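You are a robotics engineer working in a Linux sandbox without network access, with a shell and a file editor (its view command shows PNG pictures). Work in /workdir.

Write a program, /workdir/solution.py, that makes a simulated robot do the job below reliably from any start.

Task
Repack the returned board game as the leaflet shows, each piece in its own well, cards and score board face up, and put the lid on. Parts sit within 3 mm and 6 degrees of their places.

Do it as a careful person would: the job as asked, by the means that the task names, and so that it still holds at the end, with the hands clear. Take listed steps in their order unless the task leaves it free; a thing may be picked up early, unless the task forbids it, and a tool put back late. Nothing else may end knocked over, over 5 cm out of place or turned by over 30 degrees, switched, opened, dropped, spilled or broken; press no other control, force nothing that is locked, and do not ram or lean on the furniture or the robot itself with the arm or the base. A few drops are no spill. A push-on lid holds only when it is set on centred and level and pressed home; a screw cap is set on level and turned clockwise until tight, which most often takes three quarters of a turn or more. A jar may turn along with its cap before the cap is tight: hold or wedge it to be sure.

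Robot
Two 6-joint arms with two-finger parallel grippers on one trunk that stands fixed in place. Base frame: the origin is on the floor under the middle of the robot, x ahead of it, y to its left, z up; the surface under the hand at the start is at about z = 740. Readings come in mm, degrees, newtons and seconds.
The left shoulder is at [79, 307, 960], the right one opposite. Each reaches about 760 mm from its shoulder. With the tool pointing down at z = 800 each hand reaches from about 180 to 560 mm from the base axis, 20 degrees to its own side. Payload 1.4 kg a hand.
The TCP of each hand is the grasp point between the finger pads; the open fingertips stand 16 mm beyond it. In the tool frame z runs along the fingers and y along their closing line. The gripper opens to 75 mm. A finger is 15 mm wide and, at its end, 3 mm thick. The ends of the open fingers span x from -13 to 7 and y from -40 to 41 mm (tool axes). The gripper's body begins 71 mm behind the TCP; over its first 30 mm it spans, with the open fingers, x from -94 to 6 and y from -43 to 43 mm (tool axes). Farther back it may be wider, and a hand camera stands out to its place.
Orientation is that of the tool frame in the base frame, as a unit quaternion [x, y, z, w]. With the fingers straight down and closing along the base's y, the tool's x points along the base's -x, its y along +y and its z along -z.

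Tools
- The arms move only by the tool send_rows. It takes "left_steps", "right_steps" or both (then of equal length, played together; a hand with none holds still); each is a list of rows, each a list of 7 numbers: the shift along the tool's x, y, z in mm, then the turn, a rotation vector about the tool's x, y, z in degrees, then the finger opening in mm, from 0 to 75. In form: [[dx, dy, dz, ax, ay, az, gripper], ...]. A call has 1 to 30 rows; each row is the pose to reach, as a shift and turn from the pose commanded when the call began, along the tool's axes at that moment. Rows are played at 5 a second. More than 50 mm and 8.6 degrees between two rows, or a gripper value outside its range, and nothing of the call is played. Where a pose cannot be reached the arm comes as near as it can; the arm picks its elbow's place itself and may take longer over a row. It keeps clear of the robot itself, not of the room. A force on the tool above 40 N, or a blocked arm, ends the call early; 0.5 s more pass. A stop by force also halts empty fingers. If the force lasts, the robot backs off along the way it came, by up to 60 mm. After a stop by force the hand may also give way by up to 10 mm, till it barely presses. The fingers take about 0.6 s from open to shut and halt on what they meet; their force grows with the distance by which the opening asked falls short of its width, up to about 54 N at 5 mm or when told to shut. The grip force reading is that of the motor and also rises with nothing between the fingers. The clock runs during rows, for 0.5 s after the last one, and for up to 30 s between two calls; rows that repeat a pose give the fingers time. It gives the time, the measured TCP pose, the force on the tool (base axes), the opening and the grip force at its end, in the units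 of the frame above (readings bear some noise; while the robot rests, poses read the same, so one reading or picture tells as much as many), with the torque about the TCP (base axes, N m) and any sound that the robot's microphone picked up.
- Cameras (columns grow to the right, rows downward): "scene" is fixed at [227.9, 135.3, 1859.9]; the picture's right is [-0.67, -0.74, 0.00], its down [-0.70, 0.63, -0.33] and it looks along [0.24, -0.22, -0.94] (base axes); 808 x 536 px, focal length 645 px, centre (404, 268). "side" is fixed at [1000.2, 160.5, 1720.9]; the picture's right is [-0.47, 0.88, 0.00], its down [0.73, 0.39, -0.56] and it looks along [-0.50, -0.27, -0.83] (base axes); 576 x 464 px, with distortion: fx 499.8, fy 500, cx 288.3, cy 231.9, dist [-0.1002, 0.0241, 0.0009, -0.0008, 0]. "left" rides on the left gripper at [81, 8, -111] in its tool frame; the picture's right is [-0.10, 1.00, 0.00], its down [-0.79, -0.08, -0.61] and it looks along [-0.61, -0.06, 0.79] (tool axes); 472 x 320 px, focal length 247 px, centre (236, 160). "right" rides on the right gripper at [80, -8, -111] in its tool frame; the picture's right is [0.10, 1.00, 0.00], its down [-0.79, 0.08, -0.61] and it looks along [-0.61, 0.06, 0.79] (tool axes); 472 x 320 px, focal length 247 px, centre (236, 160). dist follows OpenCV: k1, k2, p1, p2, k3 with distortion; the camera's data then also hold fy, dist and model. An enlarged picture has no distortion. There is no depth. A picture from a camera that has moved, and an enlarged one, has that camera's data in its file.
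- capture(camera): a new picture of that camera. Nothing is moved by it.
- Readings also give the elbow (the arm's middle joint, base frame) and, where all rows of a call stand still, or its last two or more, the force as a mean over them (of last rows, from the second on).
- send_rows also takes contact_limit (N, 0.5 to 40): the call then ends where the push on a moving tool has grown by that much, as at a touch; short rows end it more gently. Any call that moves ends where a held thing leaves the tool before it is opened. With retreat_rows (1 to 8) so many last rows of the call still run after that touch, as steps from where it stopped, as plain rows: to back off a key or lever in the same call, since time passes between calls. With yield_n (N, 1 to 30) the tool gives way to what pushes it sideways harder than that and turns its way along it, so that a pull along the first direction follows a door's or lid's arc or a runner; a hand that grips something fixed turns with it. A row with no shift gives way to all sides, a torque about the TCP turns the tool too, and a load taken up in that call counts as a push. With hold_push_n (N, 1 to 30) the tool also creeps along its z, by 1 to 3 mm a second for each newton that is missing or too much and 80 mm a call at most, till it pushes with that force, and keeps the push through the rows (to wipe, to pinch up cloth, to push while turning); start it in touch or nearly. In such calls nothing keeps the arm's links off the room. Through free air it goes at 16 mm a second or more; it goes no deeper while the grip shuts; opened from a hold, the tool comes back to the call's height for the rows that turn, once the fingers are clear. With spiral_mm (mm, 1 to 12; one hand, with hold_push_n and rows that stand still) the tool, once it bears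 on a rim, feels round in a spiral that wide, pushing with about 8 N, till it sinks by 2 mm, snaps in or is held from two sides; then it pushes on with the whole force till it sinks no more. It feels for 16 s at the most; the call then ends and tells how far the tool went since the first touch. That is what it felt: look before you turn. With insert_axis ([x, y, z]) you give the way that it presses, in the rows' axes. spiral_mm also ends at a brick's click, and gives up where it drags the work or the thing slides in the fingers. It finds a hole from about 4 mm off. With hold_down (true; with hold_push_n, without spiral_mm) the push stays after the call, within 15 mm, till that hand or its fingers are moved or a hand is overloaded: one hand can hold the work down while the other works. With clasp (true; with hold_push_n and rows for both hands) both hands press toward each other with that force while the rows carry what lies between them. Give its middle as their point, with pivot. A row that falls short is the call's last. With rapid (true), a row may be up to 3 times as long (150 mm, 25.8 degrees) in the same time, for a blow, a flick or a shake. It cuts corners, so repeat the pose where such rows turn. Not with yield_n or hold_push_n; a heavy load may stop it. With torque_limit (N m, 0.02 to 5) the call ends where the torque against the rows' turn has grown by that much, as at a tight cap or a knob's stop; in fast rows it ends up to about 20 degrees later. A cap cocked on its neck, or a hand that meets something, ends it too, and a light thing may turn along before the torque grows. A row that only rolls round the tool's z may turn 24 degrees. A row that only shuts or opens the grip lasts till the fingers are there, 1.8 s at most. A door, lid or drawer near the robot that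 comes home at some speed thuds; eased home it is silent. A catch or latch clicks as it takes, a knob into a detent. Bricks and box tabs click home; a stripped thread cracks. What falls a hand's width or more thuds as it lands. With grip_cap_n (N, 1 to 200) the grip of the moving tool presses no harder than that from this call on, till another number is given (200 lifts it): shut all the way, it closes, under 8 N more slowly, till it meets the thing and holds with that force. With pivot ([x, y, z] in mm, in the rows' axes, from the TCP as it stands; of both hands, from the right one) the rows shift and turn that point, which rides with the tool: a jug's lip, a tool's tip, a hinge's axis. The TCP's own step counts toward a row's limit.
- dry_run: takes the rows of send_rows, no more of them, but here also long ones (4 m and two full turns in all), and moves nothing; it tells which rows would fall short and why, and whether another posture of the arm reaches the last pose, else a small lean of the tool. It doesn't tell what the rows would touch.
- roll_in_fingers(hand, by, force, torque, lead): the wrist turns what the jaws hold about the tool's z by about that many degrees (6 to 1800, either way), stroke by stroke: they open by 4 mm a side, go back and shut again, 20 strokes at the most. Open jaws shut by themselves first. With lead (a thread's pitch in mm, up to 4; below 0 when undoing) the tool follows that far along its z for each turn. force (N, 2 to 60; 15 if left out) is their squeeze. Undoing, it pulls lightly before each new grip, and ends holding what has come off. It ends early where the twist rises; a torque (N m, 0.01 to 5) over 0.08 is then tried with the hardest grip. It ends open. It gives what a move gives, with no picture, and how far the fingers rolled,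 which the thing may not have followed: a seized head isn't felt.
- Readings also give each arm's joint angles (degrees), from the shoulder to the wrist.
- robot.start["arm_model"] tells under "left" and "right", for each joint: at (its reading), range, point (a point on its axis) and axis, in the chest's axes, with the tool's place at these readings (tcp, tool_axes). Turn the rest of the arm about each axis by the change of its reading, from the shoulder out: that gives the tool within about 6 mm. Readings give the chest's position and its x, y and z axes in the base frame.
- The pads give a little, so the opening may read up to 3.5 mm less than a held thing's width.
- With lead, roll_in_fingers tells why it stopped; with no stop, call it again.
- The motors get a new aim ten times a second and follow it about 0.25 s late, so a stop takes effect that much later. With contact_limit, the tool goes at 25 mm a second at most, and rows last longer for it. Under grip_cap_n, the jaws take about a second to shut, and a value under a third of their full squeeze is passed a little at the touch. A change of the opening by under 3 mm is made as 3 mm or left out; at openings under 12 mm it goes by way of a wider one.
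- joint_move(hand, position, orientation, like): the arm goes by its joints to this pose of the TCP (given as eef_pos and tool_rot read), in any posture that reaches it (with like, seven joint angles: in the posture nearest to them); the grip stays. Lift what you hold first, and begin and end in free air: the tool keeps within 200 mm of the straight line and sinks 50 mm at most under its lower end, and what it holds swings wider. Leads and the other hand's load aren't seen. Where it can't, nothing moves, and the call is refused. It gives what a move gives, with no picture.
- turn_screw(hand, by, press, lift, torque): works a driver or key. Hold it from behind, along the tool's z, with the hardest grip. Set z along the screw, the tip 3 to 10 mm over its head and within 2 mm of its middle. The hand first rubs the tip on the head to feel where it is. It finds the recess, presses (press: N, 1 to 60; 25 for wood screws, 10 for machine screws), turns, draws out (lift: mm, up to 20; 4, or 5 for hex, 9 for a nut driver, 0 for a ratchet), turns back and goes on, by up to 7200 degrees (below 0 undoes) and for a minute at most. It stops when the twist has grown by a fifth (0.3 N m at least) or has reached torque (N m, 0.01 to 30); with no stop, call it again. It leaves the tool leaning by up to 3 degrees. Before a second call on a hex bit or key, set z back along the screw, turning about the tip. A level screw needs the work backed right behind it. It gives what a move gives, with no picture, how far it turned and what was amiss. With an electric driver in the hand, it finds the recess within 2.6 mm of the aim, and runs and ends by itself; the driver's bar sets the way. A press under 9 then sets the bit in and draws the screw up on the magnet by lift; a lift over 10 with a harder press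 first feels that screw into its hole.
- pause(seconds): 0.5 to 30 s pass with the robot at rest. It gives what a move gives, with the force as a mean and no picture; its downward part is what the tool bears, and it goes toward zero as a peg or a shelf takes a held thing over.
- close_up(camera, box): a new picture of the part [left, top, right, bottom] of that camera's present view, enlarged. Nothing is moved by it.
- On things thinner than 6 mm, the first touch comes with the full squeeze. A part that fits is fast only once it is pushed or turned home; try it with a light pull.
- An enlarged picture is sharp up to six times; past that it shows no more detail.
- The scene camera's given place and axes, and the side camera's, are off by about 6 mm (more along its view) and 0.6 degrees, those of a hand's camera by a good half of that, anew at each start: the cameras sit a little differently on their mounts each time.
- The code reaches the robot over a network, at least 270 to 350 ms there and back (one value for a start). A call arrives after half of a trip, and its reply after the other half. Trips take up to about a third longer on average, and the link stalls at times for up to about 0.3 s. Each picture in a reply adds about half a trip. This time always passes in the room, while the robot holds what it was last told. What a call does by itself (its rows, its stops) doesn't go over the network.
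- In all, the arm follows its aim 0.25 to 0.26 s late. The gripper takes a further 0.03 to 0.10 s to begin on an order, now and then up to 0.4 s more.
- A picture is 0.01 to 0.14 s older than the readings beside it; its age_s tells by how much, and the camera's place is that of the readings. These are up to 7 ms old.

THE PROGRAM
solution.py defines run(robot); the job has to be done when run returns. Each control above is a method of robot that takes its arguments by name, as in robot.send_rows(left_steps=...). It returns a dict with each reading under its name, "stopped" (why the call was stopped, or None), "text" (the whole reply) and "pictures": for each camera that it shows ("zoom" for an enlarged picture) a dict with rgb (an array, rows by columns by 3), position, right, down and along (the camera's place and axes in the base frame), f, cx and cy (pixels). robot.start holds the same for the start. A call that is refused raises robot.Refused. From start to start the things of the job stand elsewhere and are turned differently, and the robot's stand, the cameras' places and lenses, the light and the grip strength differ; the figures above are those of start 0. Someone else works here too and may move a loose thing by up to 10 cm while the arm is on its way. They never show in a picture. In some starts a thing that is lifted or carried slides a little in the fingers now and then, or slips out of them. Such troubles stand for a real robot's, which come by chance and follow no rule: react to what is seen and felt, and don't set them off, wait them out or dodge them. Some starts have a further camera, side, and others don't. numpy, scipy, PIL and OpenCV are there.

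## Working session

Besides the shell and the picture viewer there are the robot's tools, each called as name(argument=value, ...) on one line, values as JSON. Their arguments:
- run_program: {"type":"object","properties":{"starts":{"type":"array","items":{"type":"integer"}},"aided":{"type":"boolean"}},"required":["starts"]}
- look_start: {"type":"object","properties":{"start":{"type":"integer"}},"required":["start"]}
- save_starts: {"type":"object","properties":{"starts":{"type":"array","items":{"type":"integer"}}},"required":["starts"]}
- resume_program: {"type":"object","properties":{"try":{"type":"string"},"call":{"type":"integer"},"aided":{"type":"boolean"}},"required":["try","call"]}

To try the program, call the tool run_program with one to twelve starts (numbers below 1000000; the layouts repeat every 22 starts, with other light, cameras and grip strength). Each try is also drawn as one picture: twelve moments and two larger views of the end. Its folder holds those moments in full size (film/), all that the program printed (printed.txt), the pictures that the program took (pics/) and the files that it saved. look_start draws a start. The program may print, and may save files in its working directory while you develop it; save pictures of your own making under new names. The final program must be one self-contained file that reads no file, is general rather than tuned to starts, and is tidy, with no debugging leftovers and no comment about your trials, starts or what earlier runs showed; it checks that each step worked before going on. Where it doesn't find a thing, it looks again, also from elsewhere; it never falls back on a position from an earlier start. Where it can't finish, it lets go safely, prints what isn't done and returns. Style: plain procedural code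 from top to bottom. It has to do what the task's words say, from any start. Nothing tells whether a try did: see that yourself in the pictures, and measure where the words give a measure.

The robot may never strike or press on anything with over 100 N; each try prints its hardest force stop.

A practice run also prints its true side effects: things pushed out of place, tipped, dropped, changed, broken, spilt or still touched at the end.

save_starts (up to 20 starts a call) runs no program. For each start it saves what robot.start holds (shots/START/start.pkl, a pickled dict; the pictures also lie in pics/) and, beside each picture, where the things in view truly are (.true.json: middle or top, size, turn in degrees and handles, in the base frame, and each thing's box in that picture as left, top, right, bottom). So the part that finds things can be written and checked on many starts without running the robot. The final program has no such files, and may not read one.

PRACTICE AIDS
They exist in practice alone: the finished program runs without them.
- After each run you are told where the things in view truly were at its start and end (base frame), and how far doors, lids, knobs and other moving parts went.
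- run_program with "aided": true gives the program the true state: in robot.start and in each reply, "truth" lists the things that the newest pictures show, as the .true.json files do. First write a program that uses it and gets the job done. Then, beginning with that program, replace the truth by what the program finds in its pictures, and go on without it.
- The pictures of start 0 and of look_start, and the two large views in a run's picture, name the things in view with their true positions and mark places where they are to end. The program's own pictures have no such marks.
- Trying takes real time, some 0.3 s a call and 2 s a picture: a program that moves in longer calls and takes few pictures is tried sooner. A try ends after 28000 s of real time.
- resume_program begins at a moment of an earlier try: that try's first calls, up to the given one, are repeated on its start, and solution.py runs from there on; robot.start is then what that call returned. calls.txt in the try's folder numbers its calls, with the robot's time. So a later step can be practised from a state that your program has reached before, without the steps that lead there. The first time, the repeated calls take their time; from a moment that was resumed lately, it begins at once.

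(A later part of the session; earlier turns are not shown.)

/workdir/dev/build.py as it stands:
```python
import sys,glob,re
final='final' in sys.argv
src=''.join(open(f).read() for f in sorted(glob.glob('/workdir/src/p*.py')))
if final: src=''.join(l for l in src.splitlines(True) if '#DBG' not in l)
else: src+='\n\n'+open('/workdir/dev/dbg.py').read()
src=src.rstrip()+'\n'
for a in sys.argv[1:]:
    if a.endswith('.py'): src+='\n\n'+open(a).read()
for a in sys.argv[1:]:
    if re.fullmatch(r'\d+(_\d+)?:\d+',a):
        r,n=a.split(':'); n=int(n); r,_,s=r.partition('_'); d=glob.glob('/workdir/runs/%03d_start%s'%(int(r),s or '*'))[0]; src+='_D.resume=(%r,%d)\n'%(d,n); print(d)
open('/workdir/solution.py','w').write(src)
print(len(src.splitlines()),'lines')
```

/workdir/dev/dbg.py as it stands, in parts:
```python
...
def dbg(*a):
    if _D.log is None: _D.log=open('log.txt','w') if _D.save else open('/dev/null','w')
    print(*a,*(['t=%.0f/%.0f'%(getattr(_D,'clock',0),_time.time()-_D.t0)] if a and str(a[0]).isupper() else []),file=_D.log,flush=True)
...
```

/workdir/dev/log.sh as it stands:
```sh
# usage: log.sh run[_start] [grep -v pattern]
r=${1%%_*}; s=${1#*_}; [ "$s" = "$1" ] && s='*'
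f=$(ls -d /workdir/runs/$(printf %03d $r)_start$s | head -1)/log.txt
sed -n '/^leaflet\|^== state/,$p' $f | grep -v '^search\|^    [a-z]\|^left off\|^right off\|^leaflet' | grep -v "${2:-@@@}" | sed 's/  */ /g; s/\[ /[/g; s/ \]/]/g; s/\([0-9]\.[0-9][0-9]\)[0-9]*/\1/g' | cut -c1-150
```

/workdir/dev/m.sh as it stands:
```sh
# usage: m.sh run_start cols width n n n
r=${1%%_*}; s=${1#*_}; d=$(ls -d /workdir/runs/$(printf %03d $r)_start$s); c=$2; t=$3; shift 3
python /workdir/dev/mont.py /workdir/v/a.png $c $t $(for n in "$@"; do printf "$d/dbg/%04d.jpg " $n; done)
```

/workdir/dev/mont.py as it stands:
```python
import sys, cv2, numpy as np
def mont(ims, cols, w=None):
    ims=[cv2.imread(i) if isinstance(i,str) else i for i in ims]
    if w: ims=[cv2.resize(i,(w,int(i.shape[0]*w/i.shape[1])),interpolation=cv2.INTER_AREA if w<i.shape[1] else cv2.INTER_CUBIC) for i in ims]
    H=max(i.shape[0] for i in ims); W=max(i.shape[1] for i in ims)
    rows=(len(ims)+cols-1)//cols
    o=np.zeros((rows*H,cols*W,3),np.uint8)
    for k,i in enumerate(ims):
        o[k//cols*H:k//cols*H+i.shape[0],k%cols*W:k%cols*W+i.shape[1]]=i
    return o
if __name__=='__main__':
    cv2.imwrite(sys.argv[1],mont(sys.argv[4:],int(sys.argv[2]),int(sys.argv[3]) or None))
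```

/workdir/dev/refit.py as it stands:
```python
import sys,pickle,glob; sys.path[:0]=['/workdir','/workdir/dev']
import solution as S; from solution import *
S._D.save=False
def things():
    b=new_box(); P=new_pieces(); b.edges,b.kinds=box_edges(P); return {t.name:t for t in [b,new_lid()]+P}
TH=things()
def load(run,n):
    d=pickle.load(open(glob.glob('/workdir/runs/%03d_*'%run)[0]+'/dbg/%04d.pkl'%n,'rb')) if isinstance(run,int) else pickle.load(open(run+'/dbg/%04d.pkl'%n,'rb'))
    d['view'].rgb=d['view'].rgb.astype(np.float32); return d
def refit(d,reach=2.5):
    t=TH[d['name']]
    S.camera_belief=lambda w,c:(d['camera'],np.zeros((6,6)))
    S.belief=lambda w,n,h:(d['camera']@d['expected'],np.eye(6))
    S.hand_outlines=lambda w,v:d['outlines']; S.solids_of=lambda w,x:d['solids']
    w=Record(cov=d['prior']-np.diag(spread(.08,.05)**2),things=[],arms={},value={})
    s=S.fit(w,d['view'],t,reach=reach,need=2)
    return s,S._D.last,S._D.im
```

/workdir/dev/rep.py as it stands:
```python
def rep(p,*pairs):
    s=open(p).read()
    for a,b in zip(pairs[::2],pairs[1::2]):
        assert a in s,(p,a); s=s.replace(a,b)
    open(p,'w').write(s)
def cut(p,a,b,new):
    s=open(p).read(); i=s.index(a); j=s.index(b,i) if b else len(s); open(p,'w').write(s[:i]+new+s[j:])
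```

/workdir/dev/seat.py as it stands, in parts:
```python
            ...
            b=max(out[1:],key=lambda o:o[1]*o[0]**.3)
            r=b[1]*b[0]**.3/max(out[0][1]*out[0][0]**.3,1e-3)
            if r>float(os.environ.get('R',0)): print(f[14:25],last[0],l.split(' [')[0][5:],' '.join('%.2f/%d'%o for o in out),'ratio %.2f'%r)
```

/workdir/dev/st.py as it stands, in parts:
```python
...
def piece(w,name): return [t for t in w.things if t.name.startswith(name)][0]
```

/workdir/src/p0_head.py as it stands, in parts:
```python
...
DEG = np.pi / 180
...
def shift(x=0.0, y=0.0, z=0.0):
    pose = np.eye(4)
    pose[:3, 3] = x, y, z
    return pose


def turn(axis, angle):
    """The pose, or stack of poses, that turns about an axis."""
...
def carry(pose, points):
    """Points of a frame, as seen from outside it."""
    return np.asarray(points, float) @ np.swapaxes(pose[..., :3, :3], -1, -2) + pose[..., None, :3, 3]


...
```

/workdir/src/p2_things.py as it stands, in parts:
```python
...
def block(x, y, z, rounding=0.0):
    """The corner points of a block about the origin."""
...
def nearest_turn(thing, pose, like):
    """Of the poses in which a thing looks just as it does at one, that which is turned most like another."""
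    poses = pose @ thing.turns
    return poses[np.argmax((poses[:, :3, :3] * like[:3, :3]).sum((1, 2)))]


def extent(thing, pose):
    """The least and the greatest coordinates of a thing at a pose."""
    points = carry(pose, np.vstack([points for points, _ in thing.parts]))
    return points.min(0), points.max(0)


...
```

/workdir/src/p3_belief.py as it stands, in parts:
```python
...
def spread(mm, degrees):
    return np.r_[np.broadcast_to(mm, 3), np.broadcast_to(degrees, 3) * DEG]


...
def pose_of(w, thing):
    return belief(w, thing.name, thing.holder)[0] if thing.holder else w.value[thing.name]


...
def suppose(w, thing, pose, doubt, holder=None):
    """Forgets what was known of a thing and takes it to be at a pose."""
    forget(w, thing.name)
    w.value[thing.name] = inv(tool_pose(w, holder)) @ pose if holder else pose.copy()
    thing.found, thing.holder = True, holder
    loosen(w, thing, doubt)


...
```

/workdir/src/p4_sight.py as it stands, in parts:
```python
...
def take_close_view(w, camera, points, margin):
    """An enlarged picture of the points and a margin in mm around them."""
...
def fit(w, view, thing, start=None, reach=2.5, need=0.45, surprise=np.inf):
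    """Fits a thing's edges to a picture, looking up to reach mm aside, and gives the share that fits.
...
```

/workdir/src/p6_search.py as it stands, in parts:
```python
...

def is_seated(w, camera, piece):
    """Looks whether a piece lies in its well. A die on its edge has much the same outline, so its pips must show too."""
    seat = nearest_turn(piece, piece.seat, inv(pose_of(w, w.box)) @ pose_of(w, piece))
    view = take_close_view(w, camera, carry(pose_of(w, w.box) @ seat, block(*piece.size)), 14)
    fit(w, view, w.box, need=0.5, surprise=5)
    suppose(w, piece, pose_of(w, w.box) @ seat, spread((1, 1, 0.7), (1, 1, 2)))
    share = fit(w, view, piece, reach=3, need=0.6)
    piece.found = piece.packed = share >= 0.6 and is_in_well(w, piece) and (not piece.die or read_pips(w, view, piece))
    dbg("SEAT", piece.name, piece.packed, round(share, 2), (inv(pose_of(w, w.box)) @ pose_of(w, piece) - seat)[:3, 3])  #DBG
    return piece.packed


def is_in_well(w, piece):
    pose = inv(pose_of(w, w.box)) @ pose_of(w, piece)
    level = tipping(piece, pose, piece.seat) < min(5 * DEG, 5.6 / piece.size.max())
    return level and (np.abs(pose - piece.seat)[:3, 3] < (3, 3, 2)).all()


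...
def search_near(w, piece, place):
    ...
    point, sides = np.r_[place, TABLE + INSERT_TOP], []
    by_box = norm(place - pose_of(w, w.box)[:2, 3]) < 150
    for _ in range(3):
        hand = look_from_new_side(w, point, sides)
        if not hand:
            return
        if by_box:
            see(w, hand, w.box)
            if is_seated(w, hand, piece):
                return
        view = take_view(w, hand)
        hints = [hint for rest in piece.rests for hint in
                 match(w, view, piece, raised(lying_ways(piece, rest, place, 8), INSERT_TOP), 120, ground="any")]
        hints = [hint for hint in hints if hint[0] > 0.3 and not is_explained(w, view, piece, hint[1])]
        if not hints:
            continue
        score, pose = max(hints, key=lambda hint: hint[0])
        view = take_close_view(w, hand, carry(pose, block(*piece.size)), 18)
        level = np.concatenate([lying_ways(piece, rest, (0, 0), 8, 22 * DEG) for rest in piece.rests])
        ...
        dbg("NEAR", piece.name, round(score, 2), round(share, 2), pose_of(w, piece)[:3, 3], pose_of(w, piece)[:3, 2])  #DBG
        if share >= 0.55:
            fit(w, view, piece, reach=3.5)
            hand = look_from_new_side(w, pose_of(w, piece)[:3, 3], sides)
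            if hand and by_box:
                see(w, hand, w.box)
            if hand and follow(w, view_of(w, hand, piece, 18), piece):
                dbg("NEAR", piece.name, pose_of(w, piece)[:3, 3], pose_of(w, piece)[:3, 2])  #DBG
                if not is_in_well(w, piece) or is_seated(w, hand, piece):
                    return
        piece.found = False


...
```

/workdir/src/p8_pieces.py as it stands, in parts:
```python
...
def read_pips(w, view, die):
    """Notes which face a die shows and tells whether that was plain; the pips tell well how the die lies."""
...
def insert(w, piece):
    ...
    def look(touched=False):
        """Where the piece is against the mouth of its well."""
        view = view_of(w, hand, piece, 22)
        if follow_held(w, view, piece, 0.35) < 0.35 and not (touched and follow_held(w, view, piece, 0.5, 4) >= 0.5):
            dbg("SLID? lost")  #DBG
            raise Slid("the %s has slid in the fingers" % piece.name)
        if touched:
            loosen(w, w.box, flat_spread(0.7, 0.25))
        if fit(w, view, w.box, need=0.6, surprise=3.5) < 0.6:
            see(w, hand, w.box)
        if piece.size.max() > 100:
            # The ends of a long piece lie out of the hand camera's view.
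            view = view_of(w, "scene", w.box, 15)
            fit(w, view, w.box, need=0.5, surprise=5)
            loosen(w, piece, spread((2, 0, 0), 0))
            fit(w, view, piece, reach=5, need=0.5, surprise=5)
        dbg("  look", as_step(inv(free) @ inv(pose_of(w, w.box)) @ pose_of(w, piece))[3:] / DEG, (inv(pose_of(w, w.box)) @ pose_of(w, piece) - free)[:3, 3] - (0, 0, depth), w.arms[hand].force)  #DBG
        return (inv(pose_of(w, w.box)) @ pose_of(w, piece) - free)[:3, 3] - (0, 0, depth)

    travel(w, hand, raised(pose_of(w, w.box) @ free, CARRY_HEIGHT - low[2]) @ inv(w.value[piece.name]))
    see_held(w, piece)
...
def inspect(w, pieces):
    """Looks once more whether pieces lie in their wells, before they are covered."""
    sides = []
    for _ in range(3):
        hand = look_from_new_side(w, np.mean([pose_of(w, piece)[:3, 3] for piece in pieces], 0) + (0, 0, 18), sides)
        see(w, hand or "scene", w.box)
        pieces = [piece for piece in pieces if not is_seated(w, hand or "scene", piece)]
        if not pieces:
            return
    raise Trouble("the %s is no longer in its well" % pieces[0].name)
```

```bash
cd /workdir && sed -i 's/r=b\[1\]\*b\[0\]\*\*.3\/max(out\[0\]\[1\]\*out\[0\]\[0\]\*\*.3,1e-3)/r=max(o[0] for o in out[1:])-out[0][0]/' dev/seat.py && R=-0.03 python dev/seat.py cards 037 044 050; R=-0.1 python dev/seat.py board 037 044 050; cat src/p7_plan.py
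```

```text
037_start19 82 orange cards True 0.95 0.95/211 0.93/204 0.85/187 0.75/169 0.86/188 ratio -0.02
037_start19 102 purple cards True 0.96 0.96/199 0.81/170 0.78/162 0.63/124 0.95/197 ratio -0.01
037_start19 255 purple cards True 0.99 0.99/166 0.74/128 0.64/105 0.96/161 0.94/159 ratio -0.03
037_start20 106 purple cards True 0.96 0.96/218 0.71/164 0.84/191 0.95/217 0.86/197 ratio -0.01
037_start22 94 orange cards True 0.86 0.86/195 0.69/159 0.78/175 0.93/210 0.77/174 ratio 0.07
037_start22 110 purple cards True 0.97 0.97/220 0.51/120 0.68/135 0.95/218 0.61/140 ratio -0.02
037_start22 268 orange cards True 1.0 0.99/75 0.95/70 0.96/72 0.99/73 0.93/69 ratio -0.00
037_start28 108 purple cards True 0.89 0.88/201 0.59/139 0.76/174 0.87/200 0.82/188 ratio -0.01
037_start28 271 orange cards True 0.95 0.95/93 0.94/92 0.77/110 0.92/89 0.83/81 ratio -0.01
037_start28 273 purple cards True 0.99 0.99/249 0.96/242 0.90/224 0.96/241 0.93/235 ratio -0.03
037_start28 303 orange cards True 0.98 0.99/218 0.95/211 0.85/188 0.96/213 0.84/186 ratio -0.02
037_start28 305 purple cards True 1.0 1.00/257 0.97/248 0.90/229 0.98/250 0.83/246 ratio -0.02
044_start29 89 orange cards True 0.98 0.98/217 0.95/210 0.85/188 0.96/213 0.90/199 ratio -0.01
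044_start29 266 purple cards True 0.99 0.99/168 0.97/165 0.93/157 0.92/157 0.96/162 ratio -0.02
044_start32 93 purple cards True 0.97 0.97/228 0.97/226 0.87/203 0.96/223 0.84/196 ratio -0.01
044_start32 265 orange cards True 1.0 1.00/73 0.96/69 0.95/69 0.99/74 0.96/70 ratio -0.01
044_start32 267 purple cards True 0.99 0.99/154 0.98/150 0.92/143 0.96/149 0.95/148 ratio -0.01
044_start32 292 orange cards True 1.0 1.00/73 0.97/70 0.97/70 1.00/72 0.96/69 ratio 0.00
044_start32 294 purple cards True 1.0 1.00/160 0.99/156 0.98/157 0.97/155 0.96/155 ratio -0.01
044_start38 71 orange cards True 0.97 0.97/218 0.96/213 0.86/193 0.66/151 0.86/192 ratio -0.01
044_start39 80 orange cards True 0.93 0.93/200 0.90/196 0.81/177 0.84/183 0.76/166 ratio -0.02
044_start39 252 orange cards True 0.87 0.87/59 0.82/58 0.85/64 0.80/57 0.80/56 ratio -0.01
044_start39 254 purple cards True 0.99 0.99/157 0.93/148 0.96/154 0.97/155 0.97/155 ratio -0.01
044_start39 285 purple cards True 0.99 0.99/151 0.95/144 0.94/144 0.96/145 0.97/149 ratio -0.02
044_start39 373 purple cards True 0.96 0.96/134 0.89/124 0.87/123 0.96/134 0.89/124 ratio 0.00
044_start43 116 purple cards True 0.93 0.94/212 0.93/210 0.81/182 0.65/151 0.81/184 ratio -0.01
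044_start50 102 purple cards True 0.89 0.89/201 0.64/150 0.76/173 0.89/202 0.78/178 ratio 0.00
044_start50 343 orange cards True 0.99 0.98/216 0.96/213 0.93/205 0.97/214 0.84/184 ratio -0.01
050_start24 110 orange cards True 0.85 0.84/193 0.67/156 0.75/171 0.83/189 0.77/176 ratio -0.01
050_start24 299 orange cards True 0.75 0.75/38 0.75/40 0.60/37 0.58/30 0.76/38 ratio 0.01
050_start24 301 purple cards True 0.87 0.88/138 0.90/141 0.81/127 0.81/127 0.86/136 ratio 0.02
050_start30 72 orange cards True 0.99 0.99/224 0.96/217 0.90/203 0.99/223 0.85/192 ratio -0.00
050_start30 96 purple cards True 0.98 0.98/222 0.93/213 0.87/198 0.97/222 0.79/181 ratio -0.01
050_start30 265 orange cards True 0.89 0.89/81 0.68/78 0.61/63 0.87/82 0.42/44 ratio -0.02
050_start30 267 purple cards True 0.99 0.98/164 0.90/152 0.98/163 0.96/161 0.94/160 ratio -0.01
050_start31 67 orange cards True 0.88 0.88/196 0.86/192 0.74/138 0.87/194 0.74/165 ratio -0.01
050_start31 88 purple cards True 0.92 0.92/213 0.87/201 0.81/187 0.91/210 0.77/179 ratio -0.01
050_start31 282 purple cards True 0.99 0.99/156 0.97/152 0.88/138 0.97/151 0.97/151 ratio -0.02
050_start31 313 purple cards True 0.98 0.98/145 0.90/134 0.97/145 0.90/133 0.93/138 ratio -0.01
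050_start33 110 purple cards True 0.93 0.93/205 0.90/198 0.89/198 0.94/208 0.63/137 ratio 0.01
050_start36 100 orange cards True 0.93 0.93/209 0.92/206 0.85/190 0.92/205 0.77/172 ratio -0.01
050_start36 116 purple cards True 0.97 0.97/219 0.60/123 0.83/188 0.96/218 0.86/195 ratio -0.00
050_start36 271 purple cards True 0.97 0.97/155 0.94/150 0.90/145 0.96/153 0.96/152 ratio -0.01
050_start40 62 orange cards True 0.86 0.86/185 0.84/182 0.71/154 0.83/179 0.72/155 ratio -0.01
050_start40 91 purple cards True 0.94 0.94/207 0.92/204 0.60/134 0.60/136 0.71/157 ratio -0.02
050_start40 317 purple cards True 0.95 0.95/151 0.90/143 0.93/149 0.90/144 0.85/136 ratio -0.02
050_start40 346 orange cards True 0.8 0.80/180 0.80/180 0.42/99 0.59/137 0.67/159 ratio -0.00
037_start17 365 score board True 0.98 0.98/348 0.95/337 0.77/273 0.71/257 0.78/279 ratio -0.03
037_start19 297 score board True 0.99 0.99/345 0.97/337 0.77/262 0.79/278 0.78/266 ratio -0.02
037_start20 301 score board True 0.99 0.99/354 0.93/330 0.77/273 0.75/270 0.77/269 ratio -0.06
037_start22 309 score board True 0.99 0.99/355 0.77/279 0.68/243 0.98/349 0.78/280 ratio -0.01
037_start28 344 score board True 0.86 0.86/307 0.68/248 0.66/234 0.86/308 0.80/284 ratio -0.00
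044_start29 304 score board True 1.0 1.00/370 0.99/367 0.79/292 0.85/320 0.79/289 ratio -0.00
044_start32 334 score board True 0.99 0.99/355 0.74/267 0.67/236 0.98/350 0.80/282 ratio -0.01
044_start39 410 score board True 0.98 0.98/350 0.96/341 0.78/277 0.73/266 0.80/286 ratio -0.02
044_start43 301 score board True 1.0 0.99/356 0.97/343 0.81/284 0.73/261 0.78/279 ratio -0.03
044_start50 406 score board True 0.99 0.99/348 0.73/261 0.67/238 0.98/345 0.78/277 ratio -0.01
050_start24 343 score board True 0.99 0.99/355 0.97/349 0.78/278 0.77/278 0.80/285 ratio -0.02
050_start30 307 score board True 0.97 0.97/345 0.97/345 0.78/277 0.72/261 0.73/258 ratio 0.00
050_start31 351 score board True 0.99 0.99/352 0.97/348 0.79/280 0.78/284 0.79/279 ratio -0.02
050_start33 325 score board True 0.96 0.96/343 0.92/326 0.75/266 0.74/267 0.79/279 ratio -0.04
050_start36 313 score board True 0.99 0.99/351 0.98/348 0.79/277 0.72/258 0.80/283 ratio -0.01
050_start40 386 score board True 0.99 0.99/362 0.98/356 0.80/287 0.93/343 0.81/293 ratio -0.01


# ---------------------------------------------------------------- planning grips

REACH_IN = np.array([0.0, 12, 30, 52, 75])
OPEN_TO_GRIP, OPEN_TO_RELEASE = 14.0, 6.0
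SPOTS = np.array([(x, y) for x in range(250, 540, 40) for y in range(-400, 401, 40)], float)
# By how many degrees a piece may lean when it is let go on the mat.
LEANS, LEANS_AT_NEED = (0, -8, 8, -15, 15), (0, -8, 8, -15, 15, -25, 25, -40, 40)


def approach(tools, distances, upright=False):
    """For each tool pose, poses on the way to it: from straight above, or else half along the fingers."""
    back = np.array([0, 0, 1.0]) - (0 if upright else 1) * tools[..., :3, 2]
    ways = np.repeat(tools[..., None, :, :], len(distances), -3)
    ways[..., :3, 3] += (back / norm(back, axis=-1, keepdims=True))[..., None, :] * np.array(distances)[:, None]
    return ways


def best_way(w, hand, ways, opening, limits, extra=0.0, slack=0.0):
    """The least cost among ways of the tool, and that way's index.

    Each limit gives solids, the least gap that the hand must keep from them, and a gap that is ample.
    A plan that is under way is given some mm of slack.
    """
    costs = strain(w, hand, ways, slack).max(1) + 2 * (1 + ways[:, 0, 2, 2]) + extra
    balls, best = hand_points(min(opening, 75)), (np.inf, 0)
    for k in np.argsort(costs):
        cost = costs[k]
        for solids, least, ample in limits:
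            if cost < best[0]:
                gap = clearance(ways[k], balls, solids).min()
                cost += 2 * ramp(gap, ample, least) ** 2 if gap > least - slack else np.inf
        best = min(best, (cost, k))
    return best


def box_limits(w, box, but):
    """The limits for a hand that reaches into the box: the insert, the walls, and the pieces in their wells."""
    packed = [(box @ piece.seat, piece.size / 2) for piece in w.pieces if piece.packed and piece is not but]
    middle, half = w.box.solids[0]
    return [([(box @ shift(*middle), half)] + packed, 0.5, 1),
            ([(box @ shift(*middle), half) for middle, half in box_walls(12)], 1, 5)]


def opening_for(w, thing, pose, grip):
    return min(grip[1] + (OPEN_TO_RELEASE + 1 if is_in_box(w, pose) else OPEN_TO_GRIP), 75)


def way_to_thing(w, hand, thing, pose, grip, like=None, slack=0.0):
    """The cost of a grip on a thing at rest at a pose, and the best way round to take it."""
    poses = pose @ thing.turns
    tools = poses @ grip[0]
    limits = [([TABLE_SOLID, (pose, thing.size / 2 - 1)], 1, 1.1), (obstacles(w, [thing])[1:], 3, 18)]
    extra = 0 if like is None else np.nan_to_num(norm(true_joints(w, hand, tools) - like, axis=1))
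    if is_in_box(w, pose):
        limits = [limits[0], (limits[1][0], 1, 1.1), *box_limits(w, pose_of(w, w.box), thing)]
    else:
        # The camera should not have to look through the box.
        shell = raised(pose_of(w, w.box), BOX_TOP / 2), w.box.size / 2 + 5
        extra = extra + 5 * blocked((tools @ w.value[hand])[:, :3, 3], pose[:3, 3], [shell])
    slack = max(slack, min(thing.failures / 2, SLACK - 0.5))
    cost, k = best_way(w, hand, approach(tools, REACH_IN), opening_for(w, thing, pose, grip), limits, extra, slack)
    return cost, poses[k]


def way_to_rest(w, hand, piece, place, grip, leans=LEANS, slack=0.0):
    """The cost of putting a piece down at a place with a grip, its pose there, and the tool's."""
    best = (np.inf, place, None)
    for lean in leans:
        if abs(lean) / 4 < best[0]:
            leaning = grip[0] @ shift(*PAD) @ turn(Y, lean * DEG) @ shift(*-PAD)
            cost, pose = way_to_thing(w, hand, piece, place, (leaning, grip[1]), slack=slack)
            lift = TABLE - extent(piece, pose @ leaning @ inv(grip[0]))[0][2]
            best = cheapest(best, (cost + abs(lean) / 4, pose, raised(pose @ leaning, lift)))
    return best


def way_to_seat(w, hand, piece, grip, box, slack=0.0):
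    """The cost of putting a piece into a box with a grip, and the pose in the box at which to let it go."""
    seats, opening = piece.seat @ piece.turns, grip[1] + OPEN_TO_RELEASE
    balls, depth = hand_points(opening), piece.rim - extent(piece, piece.seat)[0][2]
    # The fingertips stay above the insert, the nearer to it the shallower the well is.
    lowest = (carry(seats @ grip[0], balls[:, :3])[..., 2] - balls[:, 3]).min(1)
    drops = np.maximum(0, INSERT_TOP + np.clip(depth / 8, 1.2, 2) - lowest)
    seats[:, 2, 3] += drops
    tools = box @ seats @ grip[0]
    upright = -tools[:, 2, 2]
    fits = (upright > np.cos((26 + 4 * slack) * DEG)) & (depth - drops > 4 - slack / 2.5)
    # The camera should see the piece over the box's wall.
    corners, eyes = carry(seats, block(*piece.size)) + (0, 0, 10), (seats @ grip[0] @ w.value[hand])[:, None, :3, 3]
    crossings = corners + (eyes - corners) * np.maximum(BOX_TOP - corners[..., 2:], 0) / (eyes - corners)[..., 2:]
    hidden = (np.abs(crossings[..., :2]) > (BOX_X - WALL, BOX_Y - WALL)).any(-1).mean(-1)
    extra = np.where(fits, 12 * (1 - upright) + 3 * hidden, np.inf)
    limits = box_limits(w, box, piece)
    if norm((box - pose_of(w, w.box))[:3]) < 5:
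        limits.append((obstacles(w, [other for other in w.pieces if other.packed] + [piece, w.box]), 3, 18))
    cost, k = best_way(w, hand, approach(tools, REACH_IN[:4], True), opening, limits, extra, slack)
    return cost, seats[k]


def possible(options):
    """The options that can be done, cheapest first; each begins with its cost."""
    return sorted((option for option in options if np.isfinite(option[0])), key=lambda option: option[0])


def cheapest(*options):
    return min(options, key=lambda option: option[0])


def grips_on(w, piece):
    """The grips on a piece, with what they cost; in the box also those by the very fingertips.

    After failures the costs are shuffled, so that another grip gets its turn.
    """
    backs = (0, 3, 5.5) if is_in_box(w, pose_of(w, piece)) else (0,)
    chance = np.random.default_rng(piece.failures)
    return [(back / 3 + chance.uniform(0, np.clip(piece.failures - 1, 0, 2)), (pose @ shift(z=-back), width))
            for back in backs for pose, width in piece.grips]


def ways_in(w, piece, box):
    return possible((cost + way_to_seat(w, hand, piece, grip, box)[0], hand, grip)
                    for hand in HANDS for cost, grip in grips_on(w, piece))


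def direct_plan(w, piece, pose, entries):
    """The cost, the hand and the grip with which a piece best goes from a pose into its well."""
    best = (np.inf, None, None)
    for cost, hand, grip in entries:
        if cost < best[0]:
            best = cheapest(best, (cost + way_to_thing(w, hand, piece, pose, grip)[0], hand, grip))
    return best


def free_spots(w, thing, keep_clear=()):
    """Places on the mat with room for a thing, each with a cost that grows as the room shrinks."""
    points = np.c_[SPOTS, np.full(len(SPOTS), TABLE + 8)]
    solids = obstacles(w, [thing])[1:] + list(keep_clear)
    room = np.min([gaps(points, solid) for solid in solids], 0) - thing.size.max() / 2
    cost = np.where(room > 18, 2 * ramp(room, 70, 18) ** 2, np.inf) + norm(SPOTS - pose_of(w, thing)[:2, 3], axis=1) / 600
    return possible(zip(cost, SPOTS))


def resting_plans(w, piece, hand, grip, rest, taker, keep_clear=(), leans=LEANS):
    """Where a hand could put a piece down for the hand that takes it next: the cost and the pose of the best few places."""
    tilts = np.degrees(np.arccos(np.clip(-(rest @ piece.turns @ grip[0])[:, 2, 2], -1, 1)))
    if tilts.min() > 60 + max(leans):
        return []
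    spots = [(cost + max(abs(norm(spot - shoulder(either)[:2]) - 360) for either in (hand, taker)) / 120, spot)
             for cost, spot in free_spots(w, piece, keep_clear)]
    return possible((cost + way[0], way[1]) for cost, spot in possible(spots)[:6]
                    for pose in lying_ways(piece, rest, spot, 0.5 * piece.size.max(), 45 * DEG)
                    for way in [way_to_rest(w, hand, piece, pose, grip, leans)])


def staging_plan(w, piece, entries, keep_clear=()):
    """The cost, the hand, the grip and the pose for setting a piece down where it is easily put into its well."""
    pose = pose_of(w, piece)
    picks = possible((cost + way_to_thing(w, hand, piece, pose, grip)[0], hand, grip)
                     for hand in HANDS for cost, grip in grips_on(w, piece))
    best = (np.inf, None, None, None)
    for wrong_way, rest in possible((12 * round(tipping(piece, rest, piece.seat) / (90 * DEG)), rest) for rest in piece.rests):
        for first, hand, grip in picks:
            if first + wrong_way >= best[0]:
                break
            taker = cheapest((np.inf, hand), *((cost + 2 * (other != hand), other) for cost, other, _ in entries))[1]
            for second, place in (plan for taker in dict.fromkeys((taker, hand))
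                                  for plan in resting_plans(w, piece, hand, grip, rest, taker, keep_clear)[:10]):
                if first + second + wrong_way < best[0]:
                    third = wrong_way or min(direct_plan(w, piece, place, entries)[0], 8)
                    best = cheapest(best, (first + second + third, hand, grip, place))
    return best
```

```bash
cd /workdir && cat > dev/e.py <<'E'
from rep import *
cut('src/p6_search.py','def is_seated(','def is_in_well(','''def perches(piece, seat):
    """Poses in the box in which one side of a long piece rests on the rim of its well."""
    low, high = extent(piece, seat)
    poses = []
    for quarter, length in enumerate(np.tile((high - low)[:2], 2)):
        if length > 40:
            foot = shift(*seat[:2, 3], low[2]) @ turn(Z, quarter * 90 * DEG) @ shift(-length / 2)
            poses.append(foot @ shift(2.5) @ turn(Y, -np.arcsin((piece.rim - low[2]) / length)) @ inv(foot) @ seat)
    return poses


def is_seated(w, camera, piece):
    """Looks whether a piece lies in its well; one that is seen to rest on the rim counts as found there.

    A die on its edge has much the same outline as one that lies flat, so its pips must show too.
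    """
    seat = nearest_turn(piece, piece.seat, inv(pose_of(w, w.box)) @ pose_of(w, piece))
    view = take_close_view(w, camera, carry(pose_of(w, w.box) @ seat, block(*piece.size)), 14)
    fit(w, view, w.box, need=0.5, surprise=5)

    def share_at(pose, need=np.inf):
        suppose(w, piece, pose_of(w, w.box) @ pose, spread((1, 1, 0.7), (1, 1, 2)))
        return fit(w, view, piece, reach=3, need=need)

    start = max([seat] + perches(piece, seat), key=lambda pose: share_at(pose) + 0.2 * (pose is seat))
    share = share_at(start, 0.6)
    piece.packed = share >= 0.6 and is_in_well(w, piece) and (not piece.die or read_pips(w, view, piece))
    piece.found = piece.packed or (start is not seat and share >= 0.75)
    dbg("SEAT", piece.name, piece.packed, round(share, 2), (inv(pose_of(w, w.box)) @ pose_of(w, piece) - seat)[:3, 3], "PERCH" * (start is not seat))  #DBG
    return piece.packed


''')
rep('src/p6_search.py','''            if is_seated(w, hand, piece):
                return
        view = take_view''','''            if is_seated(w, hand, piece) or piece.found:
                return
        view = take_view''','''or is_seated(w, hand, piece):
                    return''','''or is_seated(w, hand, piece) or piece.found:
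                    return''')
rep('src/p8_pieces.py','''        if not pieces:
            return
    raise''','''        if not pieces:
            return
        if any(piece.found for piece in pieces):
            break
    raise''','''        """Where the piece is against the mouth of its well."""
''','''        """Where the piece is against the mouth of its well; it counts as higher if one end of it is."""
''','''        return (inv(pose_of(w, w.box)) @ pose_of(w, piece) - free)[:3, 3] - (0, 0, depth)

''','''        off = inv(pose_of(w, w.box)) @ pose_of(w, piece) - free
        return off[:3, 3] + (0, 0, max(0, (block(*piece.size) @ off[2, :3]).max() - 1.3) - depth)

''')
E
PYTHONPATH=dev python dev/e.py; cat dev/x.py dev/stop.py; sed -n '/^def dbg_load/,/^def dbg_[a-km-z]/p' dev/dbg.py; grep -n "== state\|PACK timer" runs/050_start24/log.txt | sed -n 8,20p; grep -n "== state" runs/050_start40/log.txt | tr '\n' ' '
```

```text
_STOP='green pawn'
_old_load=dbg_load
def dbg_load(w):
    _old_load(w); d=w.pieces[5]; d.packed=d.found=False; return True
_old_pack=pack
def pack(w,piece):
    if piece.name==_STOP: raise SystemExit
    return _old_pack(w,piece)
def dbg_load(w):
    if not _D.resume: return True
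    d,th=_pickle.load(open('%s/state/%04d.pkl'%_D.resume,'rb')); w.__dict__.update(d)
    for t,x in zip(w.things,th): t.__dict__.update(x)
    for h in HANDS:
        if h+' bend' not in w.value: add_unknown(w,h+' bend',np.zeros(6),np.zeros(6))
    return False
237:== state 212
272:== state 247
304:== state 282
305:PACK timer inf None None t=476/211
325:== state 310
326:PACK timer 0.3 left 10.0 t=531/230
379:== state 356
408:== state 391
424:== state 412
455:== state 448
487:== state 486
519:== state 524
545:== state 553
73:== state 62 82:== state 76 110:== state 102 129:== state 122 163:== state 155 201:== state 179 222:== state 200 249:== state 218 296:== state 279 315:== state 308 418:== state 416 444:== state 448 476:== state 487 508:== state 520 525:== state 542 554:== state 572 580:== state 601 606:== state 632 677:== state 670 741:== state 716 754:== state 733 
```

```bash
cd /workdir && cat > dev/x.py <<'E'
_STOP='first die'
_old_load=dbg_load
def dbg_load(w):
    _old_load(w); d=w.pieces[3]; d.packed=d.found=False; return True
E
python dev/build.py dev/stop.py dev/x.py 50_24:356
```

```text
/workdir/runs/050_start24
2591 lines
```

resume_program(try="050_start24", call=356)

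```text
start 24: the program ran to its end; ended at 674 s after 39 calls; force stops 0; side effects: none; picture: runs/051_start24/film.png
truly, at the start (base frame, mm): blue game box middle [590.0, -19.0, 764.0], turned 9.0 degrees; game pawn middle [365.0, -33.0, 756.0], turned -90.0 degrees; game pawn middle [364.0, 92.0, 756.0], turned -20.0 degrees; game pawn middle [487.0, 165.0, 756.0], turned -88.0 degrees; game pawn middle [548.0, 345.0, 756.0], turned -122.0 degrees; game die middle [367.0, 153.0, 749.0], turned 139.0 degrees; game die middle [601.0, 190.0, 749.0], turned -24.0 degrees; sand timer middle [640.0, 141.0, 775.0], turned 146.0 degrees; token tub middle [403.0, -158.0, 753.0], turned 50.0 degrees; card pack middle [585.0, 291.0, 749.0], turned -2.0 degrees; card pack middle [283.0, 330.0, 749.0], turned 130.0 degrees; score board middle [360.0, -309.0, 746.0], turned 91.0 degrees; picture lid middle [577.0, -255.0, 756.0], turned -77.0 degrees
truly, at the end (base frame, mm): blue game box middle [304.0, 3.0, 764.0], turned -89.0 degrees; game pawn middle [399.0, 245.0, 756.0], turned -90.0 degrees; game pawn middle [398.0, 364.0, 756.0], turned -20.0 degrees; game pawn middle [487.0, 165.0, 756.0], turned -88.0 degrees; game pawn middle [548.0, 345.0, 756.0], turned -122.0 degrees; game die middle [367.0, 153.0, 749.0], turned 139.0 degrees; game die middle [601.0, 190.0, 749.0], turned -24.0 degrees; sand timer middle [288.0, -61.0, 766.0], turned 16.0 degrees; token tub middle [336.0, -75.0, 759.0], turned 111.0 degrees; card pack middle [335.0, 67.0, 763.0], turned -88.0 degrees; card pack middle [336.0, -11.0, 763.0], turned 91.0 degrees; score board middle [360.0, -309.0, 746.0], turned 91.0 degrees; picture lid middle [577.0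, -255.0, 756.0], turned -77.0 degrees
Trouble: the timer is not where it was.
```

```bash
cd /workdir && sh dev/log.sh 51; cat runs/051_start24/log.txt | head -30 | cut -c1-160; ls runs/051_start24/dbg | grep jpg | tr '\n' ' '
```

```text
== state 385
PACK timer 1.0 right 0.0 t=652/183
 again timer [0.49] [0.3, 0.48]
 fit 16 right timer f555 n118 share 0.48 step [0.82 -0.72 -0.04] [-0.88 -0.12 -0.36] chi 0.6 REJECT
TROUBLE the timer is not where it was t=655/185
 fit 17 right box f247 n340 share 0.83 step [0.39 -0.1 0.15] [0.01 -0.06 -0.] chi 0.5 
 fit 18 right box f606 n184 share 0.85 step [-0.01 -0.15 -0.01] [0.02 -0.01 0.03] chi 0.8 
 fit 19 right timer f606 n87 share 0.64 step [-0.4 -0.72 1.28] [-1.09 -0.01 0.83] chi 2.2 
SEAT timer True 0.64 [0.7 -0.42 1.17] t=673/190
== state 395
search scene timer [426.78 234.67 775.  ] -> timer [('timer', [0.39, 0.5])]
search scene timer [201.89 552.44 751.  ] -> timer [('timer', [0.0, 0.03])]
search scene timer [165.22 564.67 751.  ] -> timer [('timer', [0.0, 0.0])]
search scene timer [424.33 268.89 751.  ] -> timer [('timer', [0.38, 0.5])]
search scene timer [402.33 212.67 751.  ] -> timer [('timer', [0.38, 0.51])]
search scene timer [211.67 518.22 775.  ] -> timer [('timer', [0.0, 0.03])]
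  fit 1 right box f247 n340 share 0.85 step [ 0.61 -0.37 -0.12] [-0.01 -0.04 -0.02] chi 0.8 
  fit 2 right box f613 n178 share 0.88 step [ 0.08 -0.06  0.14] [ 0.02 -0.06  0.02] chi 0.8 
  fit 3 right timer f613 n102 share 0.56 step [-0.63 -0.69  1.  ] [-2.02 -0.02  1.06] chi 2.6 REJECT
SEAT timer False 0.56 [-0.  0.  0.]  t=624/168
NEAR timer 0.76 0.9 [ 308.44 -119.82  771.63] [-0.41  0.89  0.18] t=624/172
  fit 4 right timer f559 n90 share 0.90 step [-11.26  -2.56   5.43] [-12.72  -1.14 -22.81] chi 2.4 
  fit 5 right box f349 n417 share 0.92 step [1.25 0.91 1.07] [ 0.32 -0.1   0.09] chi 2.2 
  fit 6 right timer f687 n132 share 0.18 step [-1.15 -0.2  -3.47] [-0.62  0.01  0.04] chi 2.8 REJECT
  fit 7 right timer f687 n132 share 0.18 step [-0.9  -0.23 -1.34] [-4.15 -0.09  0.65] chi 1.1 REJECT
  again timer [0.28] [0.05, 0.17]
  fit 8 right timer f687 n133 share 0.17 step [-1.25 -0.25 -0.82] [-5.1  -0.15 -0.  ] chi 1.1 REJECT
  fit 9 right box f353 n513 share 0.83 step [-0.44  0.9   0.28] [0.07 0.05 0.13] chi 1.1 
  fit 10 right box f996 n135 share 0.81 step [-0.05 -0.09  0.09] [-0.02  0.01  0.05] chi 0.8 
  fit 11 right timer f996 n103 share 0.51 step [ 0.11 -1.39  4.54] [-5.55 -0.03  3.35] chi 8.4 REJECT
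SEAT timer False 0.51 [0. 0. 0.]  t=640/176
NEAR timer 0.72 0.65 [295.46 -60.87 774.13] [0.06 1.   0.02] t=640/180
  fit 12 right timer f822 n138 share 0.65 step [-0.61 -0.45 -6.8 ] [-6.27  0.24  6.09] chi 0.9 
  fit 13 right box f352 n474 share 0.92 step [1.18 0.93 0.5 ] [ 0.15 -0.17  0.1 ] chi 1.6 
  fit 14 right timer f838 n127 share 0.00 step [-0.72  0.82 -1.45] [-4.83 -0.35 -0.8 ] chi 8.3 REJECT
  fit 15 right timer f838 n127 share 0.90 step [-0.26  0.05 -0.53] [-5.51 -0.34 -0.59] chi 1.4 
NEAR timer [294.52 -61.37 766.76] [-0.04  0.98 -0.19] t=652/183
left off [-0.48 -0.08  0.24 -3.8  -3.88 -7.98] base [-6.71 -0.45 -0.82  0.32 -1.33  0.11] mount [  74.15   10.27 -104.57] given [  81.27    7.8  -111.08]
right off [ 0.14  0.23 -0.1   0.37  1.98 -0.85] base [ 7.75  2.82  0.49 -0.11 -1.01  0.03] mount [  81.91   -6.99 -112.6 ] given [  81.1    -7.43 -110.1 ]
    box (array([310.94,   1.89, 739.32]), np.float64(-89.2), np.float64(1.0)) 
0001.jpg 0002.jpg 0003.jpg 0004.jpg 0005.jpg 0006.jpg 0007.jpg 0008.jpg 0009.jpg 0010.jpg 0011.jpg 0012.jpg 0013.jpg 0014.jpg 0015.jpg 0016.jpg 0017.jpg 0018.jpg 0019.jpg 
```

```bash
cd /workdir && sh dev/m.sh 51 3 420 3 4 11 15 16 19; cat src/p4_sight.py | sed -n '/^def outline_points/,/^def box_points/p;/^def edge_offsets/,/^def [a-df-z]/p'; grep -n "mint" src/*.py | cut -c1-200
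```

```text
def outline_points(view, thing, pose):
    """Points on a thing's outline in its own frame, their outward normals in the picture, and their parts."""
    outlines = [project(view, carry(pose, points)) for points, _ in thing.parts + thing.lines]
    sharp = shows_top(view, pose, 2 if thing.size.max() < 100 else 0.8)
    if thing.die:
        # Glare may wash the pips out.
        rgb = sample(view, project(view, carry(pose, BETWEEN_PIPS))[None])
        sharp = sharp and (likeness(view, rgb, "red") + likeness(view, rgb, "mat")).mean() > 0.3
    spacing = max(2.0, 0.06 * np.sqrt(thing.size[:2].prod()) * view.f / max(norm(pose[:3, 3]), 120) / 2)
    found = []
    for k, ((points, colour), outline) in enumerate(zip(thing.parts + thing.lines * int(sharp), outlines)):
        if colour is None:
            continue
        order, normals = hull(outline)
        ahead = np.roll(order, -1)
        ends = np.r_[0, np.cumsum(norm(outline[ahead] - outline[order], axis=1))]
        places = np.interp(np.linspace(0, ends[-1], int(np.clip(ends[-1] / spacing, 8, 500)), endpoint=False) + 0.5,
                           ends, np.arange(len(ends)))
        side = np.minimum(places.astype(int), len(order) - 1)
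        samples = points[order[side]] + (places - side)[:, None] * (points[ahead[side]] - points[order[side]])
        pixels, keep = project(view, carry(pose, samples)), np.ones(len(samples), bool)
        if thing.die and thing.holder and len(thing.lines) > 3 and sharp:
            keep &= samples[:, 2] > 6
        for j, (other, other_colour) in enumerate(thing.parts):
            nearer = norm(carry(pose, other).mean(0)) < norm(carry(pose, points).mean(0))
            if j != k < len(thing.parts) and (nearer or other_colour == colour):
                keep &= outside(pixels, outlines[j]) > -0.3
        found.append((samples[keep], normals[side[keep]], np.full(keep.sum(), k)))
    return [np.concatenate(column) for column in zip(*found)]


def box_points(view, box, pose):
def edge_offsets(view, thing, pixels, normals, kinds, reach):
    """How far along its normal each point's edge lies, and how clear that edge is, from 0 to 1."""
    places = np.arange(-reach - 3, reach + 3.01, 0.5)
    line = pixels[:, None] + places[:, None] * normals[:, None]
    across = (normals[:, ::-1] * (1, -1))[:, None]
    profile = sum(sample(view, line + k * across) for k in (-1, 0, 1)) / 3
    inner, outer = profile[:, 4:-8] + 12, profile[:, 8:-4] + 12
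    change, places = 2 * (outer - inner) / (outer + inner), places[6:-6]
    if thing.name == "box":
        strength = (change * BOX_CUES[kinds][:, None]).sum(-1)
    else:
        colours = np.array([colour for _, colour in thing.parts + thing.lines])[kinds]
        own, printed = np.zeros(profile.shape[:2]), colours == "white"
        for colour in set(colours):
            own[colours == colour] = likeness(view, profile[colours == colour], colour)
        for colour in {colour for _, colour in thing.marks} | ({"white"} if thing.name else set()):
            own = np.maximum(own, 0.6 * likeness(view, profile, colour))
        gate = np.clip(own[:, :-12] - own[:, 12:], 0, 1)
        strength = norm(change - 0.6 * change.mean(-1, keepdims=True), axis=-1) * (0.2 + 0.8 * gate)
        within, beyond = inner.min(-1), outer.min(-1)
        strength[printed] = (2 * (within - beyond) / (within + beyond) * ramp(within / inner.max(-1), 0.35, 0.6))[printed]
    rows = np.arange(len(pixels))
    rank = np.minimum(strength, 0.3 + 0.2 * strength) * np.exp(-0.5 * (places / reach) ** 2)
    at = np.clip(rank.argmax(1), 1, len(places) - 2)
    clear = ramp(strength[rows, at], 0.04, 0.18)
    slope = ((outer - inner) * (change / (outer + inner))[rows, at][:, None]).sum(-1)
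    for _ in range(4):
        at = np.clip(at - 1 + np.argmax([slope[rows, at + k] for k in (-1, 0, 1)], 0), 1, len(places) - 2)
    before, peak, after = (slope[rows, at + k] for k in (-1, 0, 1))
    return places[at] + 0.5 * np.clip(0.5 * (before - after) / np.minimum(before - 2 * peak + after, -1e-9), -1, 1), clear


def fit(w, view, thing, start=None, reach=2.5, need=0.45, surprise=np.inf):
src/p2_things.py:70:    caps = [(lathe([(11, 28 * s), (11, 34.3 * s), (10.3, 35 * s)]), "mint") for s in (1, -1)]
src/p4_sight.py:24:    if colour == "mint":
src/p6_search.py:246:    pixel, own = project(view, (to_camera @ pose)[None, :3, 3]), piece.parts[0][1].replace("mint", "green")
src/p6_search.py:249:               if colour and colour.replace("mint", "green") == own)ls: cannot access '/workdir/runs/051_start51': No such file or directory
[ WARN:0@0.009] global loadsave.cpp:275 findDecoder imread_('/dbg/0003.jpg'): can't open/read file: check file path/integrity
[ WARN:0@0.010] global loadsave.cpp:275 findDecoder imread_('/dbg/0004.jpg'): can't open/read file: check file path/integrity
[ WARN:0@0.010] global loadsave.cpp:275 findDecoder imread_('/dbg/0011.jpg'): can't open/read file: check file path/integrity
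[ WARN:0@0.010] global loadsave.cpp:275 findDecoder imread_('/dbg/0015.jpg'): can't open/read file: check file path/integrity
[ WARN:0@0.010] global loadsave.cpp:275 findDecoder imread_('/dbg/0016.jpg'): can't open/read file: check file path/integrity
[ WARN:0@0.010] global loadsave.cpp:275 findDecoder imread_('/dbg/0019.jpg'): can't open/read file: check file path/integrity
Traceback (most recent call last):
  File "/workdir/dev/mont.py", line 12, in <module>
    cv2.imwrite(sys.argv[1],mont(sys.argv[4:],int(sys.argv[2]),int(sys.argv[3]) or None))
                            ~~~~^^^^^^^^^^^^^^^^^^^^^^^^^^^^^^^^^^^^^^^^^^^^^^^^^^^^^^^^
  File "/workdir/dev/mont.py", line 4, in mont
    if w: ims=[cv2.resize(i,(w,int(i.shape[0]*w/i.shape[1])),interpolation=cv2.INTER_AREA if w<i.shape[1] else cv2.INTER_CUBIC) for i in ims]
                                   ^^^^^^^
AttributeError: 'NoneType' object has no attribute 'shape'
```

View /workdir/v/a.png

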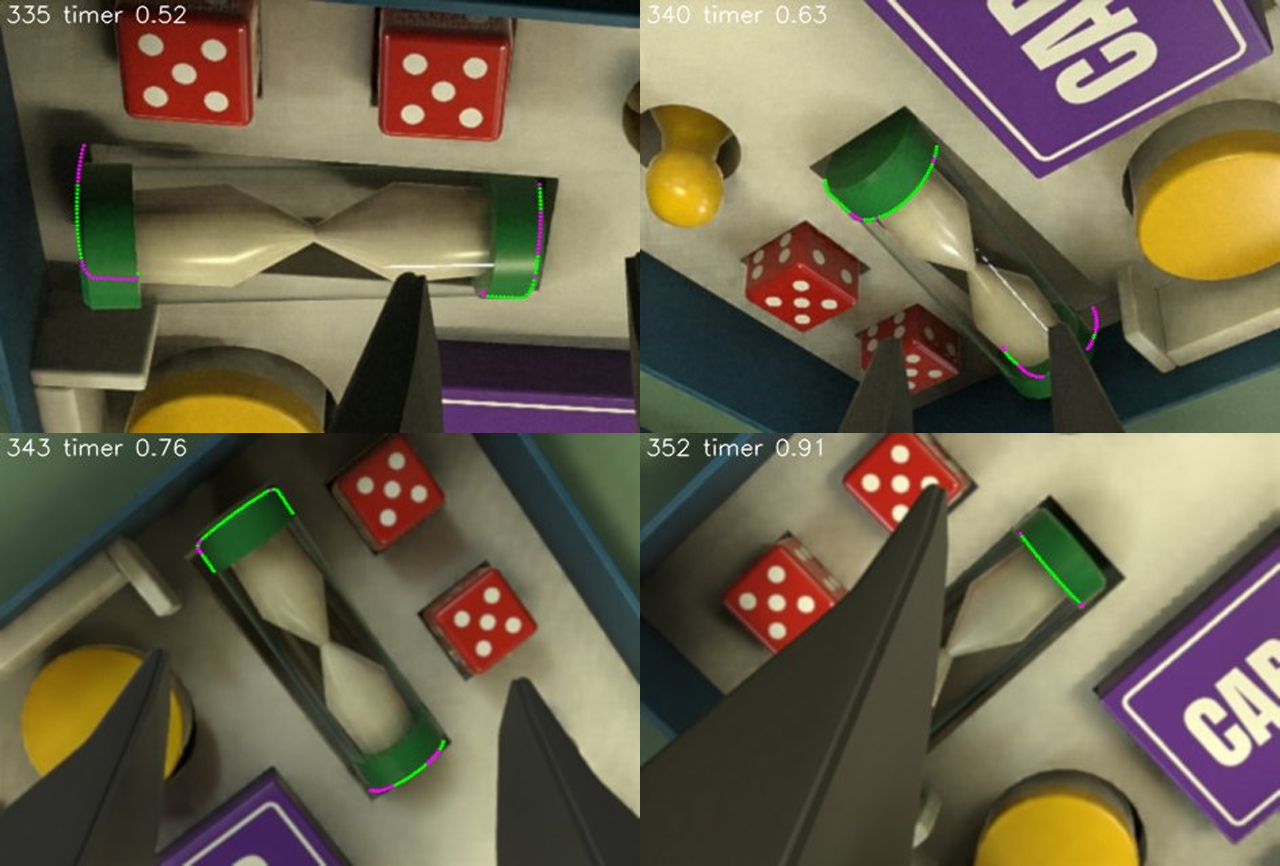

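```bash
cd /workdir && sh dev/m.sh 51_24 3 420 3 4 11 15 16 19; sed -n 1,40p src/p4_sight.py
```

```text
# ---------------------------------------------------------------- pictures

# Hue and its tolerance in degrees, and the saturations between which a colour comes to count.
COLOURS = {"red": (-10, 22, 0.2, 0.4), "orange": (-58, 16, 0.15, 0.35), "yellow": (-85, 13, 0.3, 0.55),
           "tan": (-68, 24, 0.1, 0.22), "green": (-147, 22, 0.4, 0.56), "teal": (160, 26, 0.15, 0.3),
           "blue": (136, 24, 0.2, 0.4), "purple": (61, 32, 0.07, 0.2)}
MAT_TINT, MAT_FROM_WHITE = np.array([-0.15, -0.29]), np.array([-0.21, -0.16])
# How red, green and blue change outwards across each kind of edge of the box.
BOX_CUES = np.array([[0.5, 0.5, 0], [-0.8, 0, 0.3], [-0.8, 0, 0.3], [0.7, 0.3, -0.6], [0.7, 0.3, -0.8]])


def chroma(rgb):
    logs = np.log(rgb + 8)
    return logs[..., ::2] - logs[..., 1:2]


def likeness(view, rgb, colour):
    """How much each pixel looks like a colour, from 0 to 1."""
    from_mat = chroma(rgb) - view.tint
    tone = from_mat + MAT_FROM_WHITE
    saturation, level = norm(tone, axis=-1), rgb[..., 1] / view.level
    if colour == "mat":
        return ramp(norm(from_mat, axis=-1), 0.2, 0.11)
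    if colour == "mint":
        pale = ramp(norm(tone - 1.4 * MAT_FROM_WHITE, axis=-1), 0.26, 0.18) * ramp(level, 1.1, 1.22)
        return np.maximum(pale, likeness(view, rgb, "green"))
    if colour == "white":
        return ramp(saturation, 0.24, 0.16) * ramp(level, 1.05, 1.3)
    if colour == "grey":
        return ramp(saturation, 0.22, 0.14) * ramp(level, 0.2, 0.35)
    if colour == "dark":
        return ramp(saturation, 0.4, 0.25) * ramp(level, 0.75, 0.55) * ramp(norm(from_mat, axis=-1), 0.08, 0.16)
    hue, tolerance, faint, clear = COLOURS[colour]
    off = np.abs(wrapped(np.arctan2(tone[..., 1], tone[..., 0]) - hue * DEG)) / DEG
    return ramp(saturation, faint, clear) * ramp(off, 1.4 * tolerance, 0.8 * tolerance)


def new_view(w, camera, picture):
    rgb = cv2.GaussianBlur(np.asarray(picture["rgb"], np.float32), (0, 0), 0.7)
    view = Record(camera=camera, rgb=rgb, f=picture["f"], centre=np.array([picture["cx"], picture["cy"]]),
```

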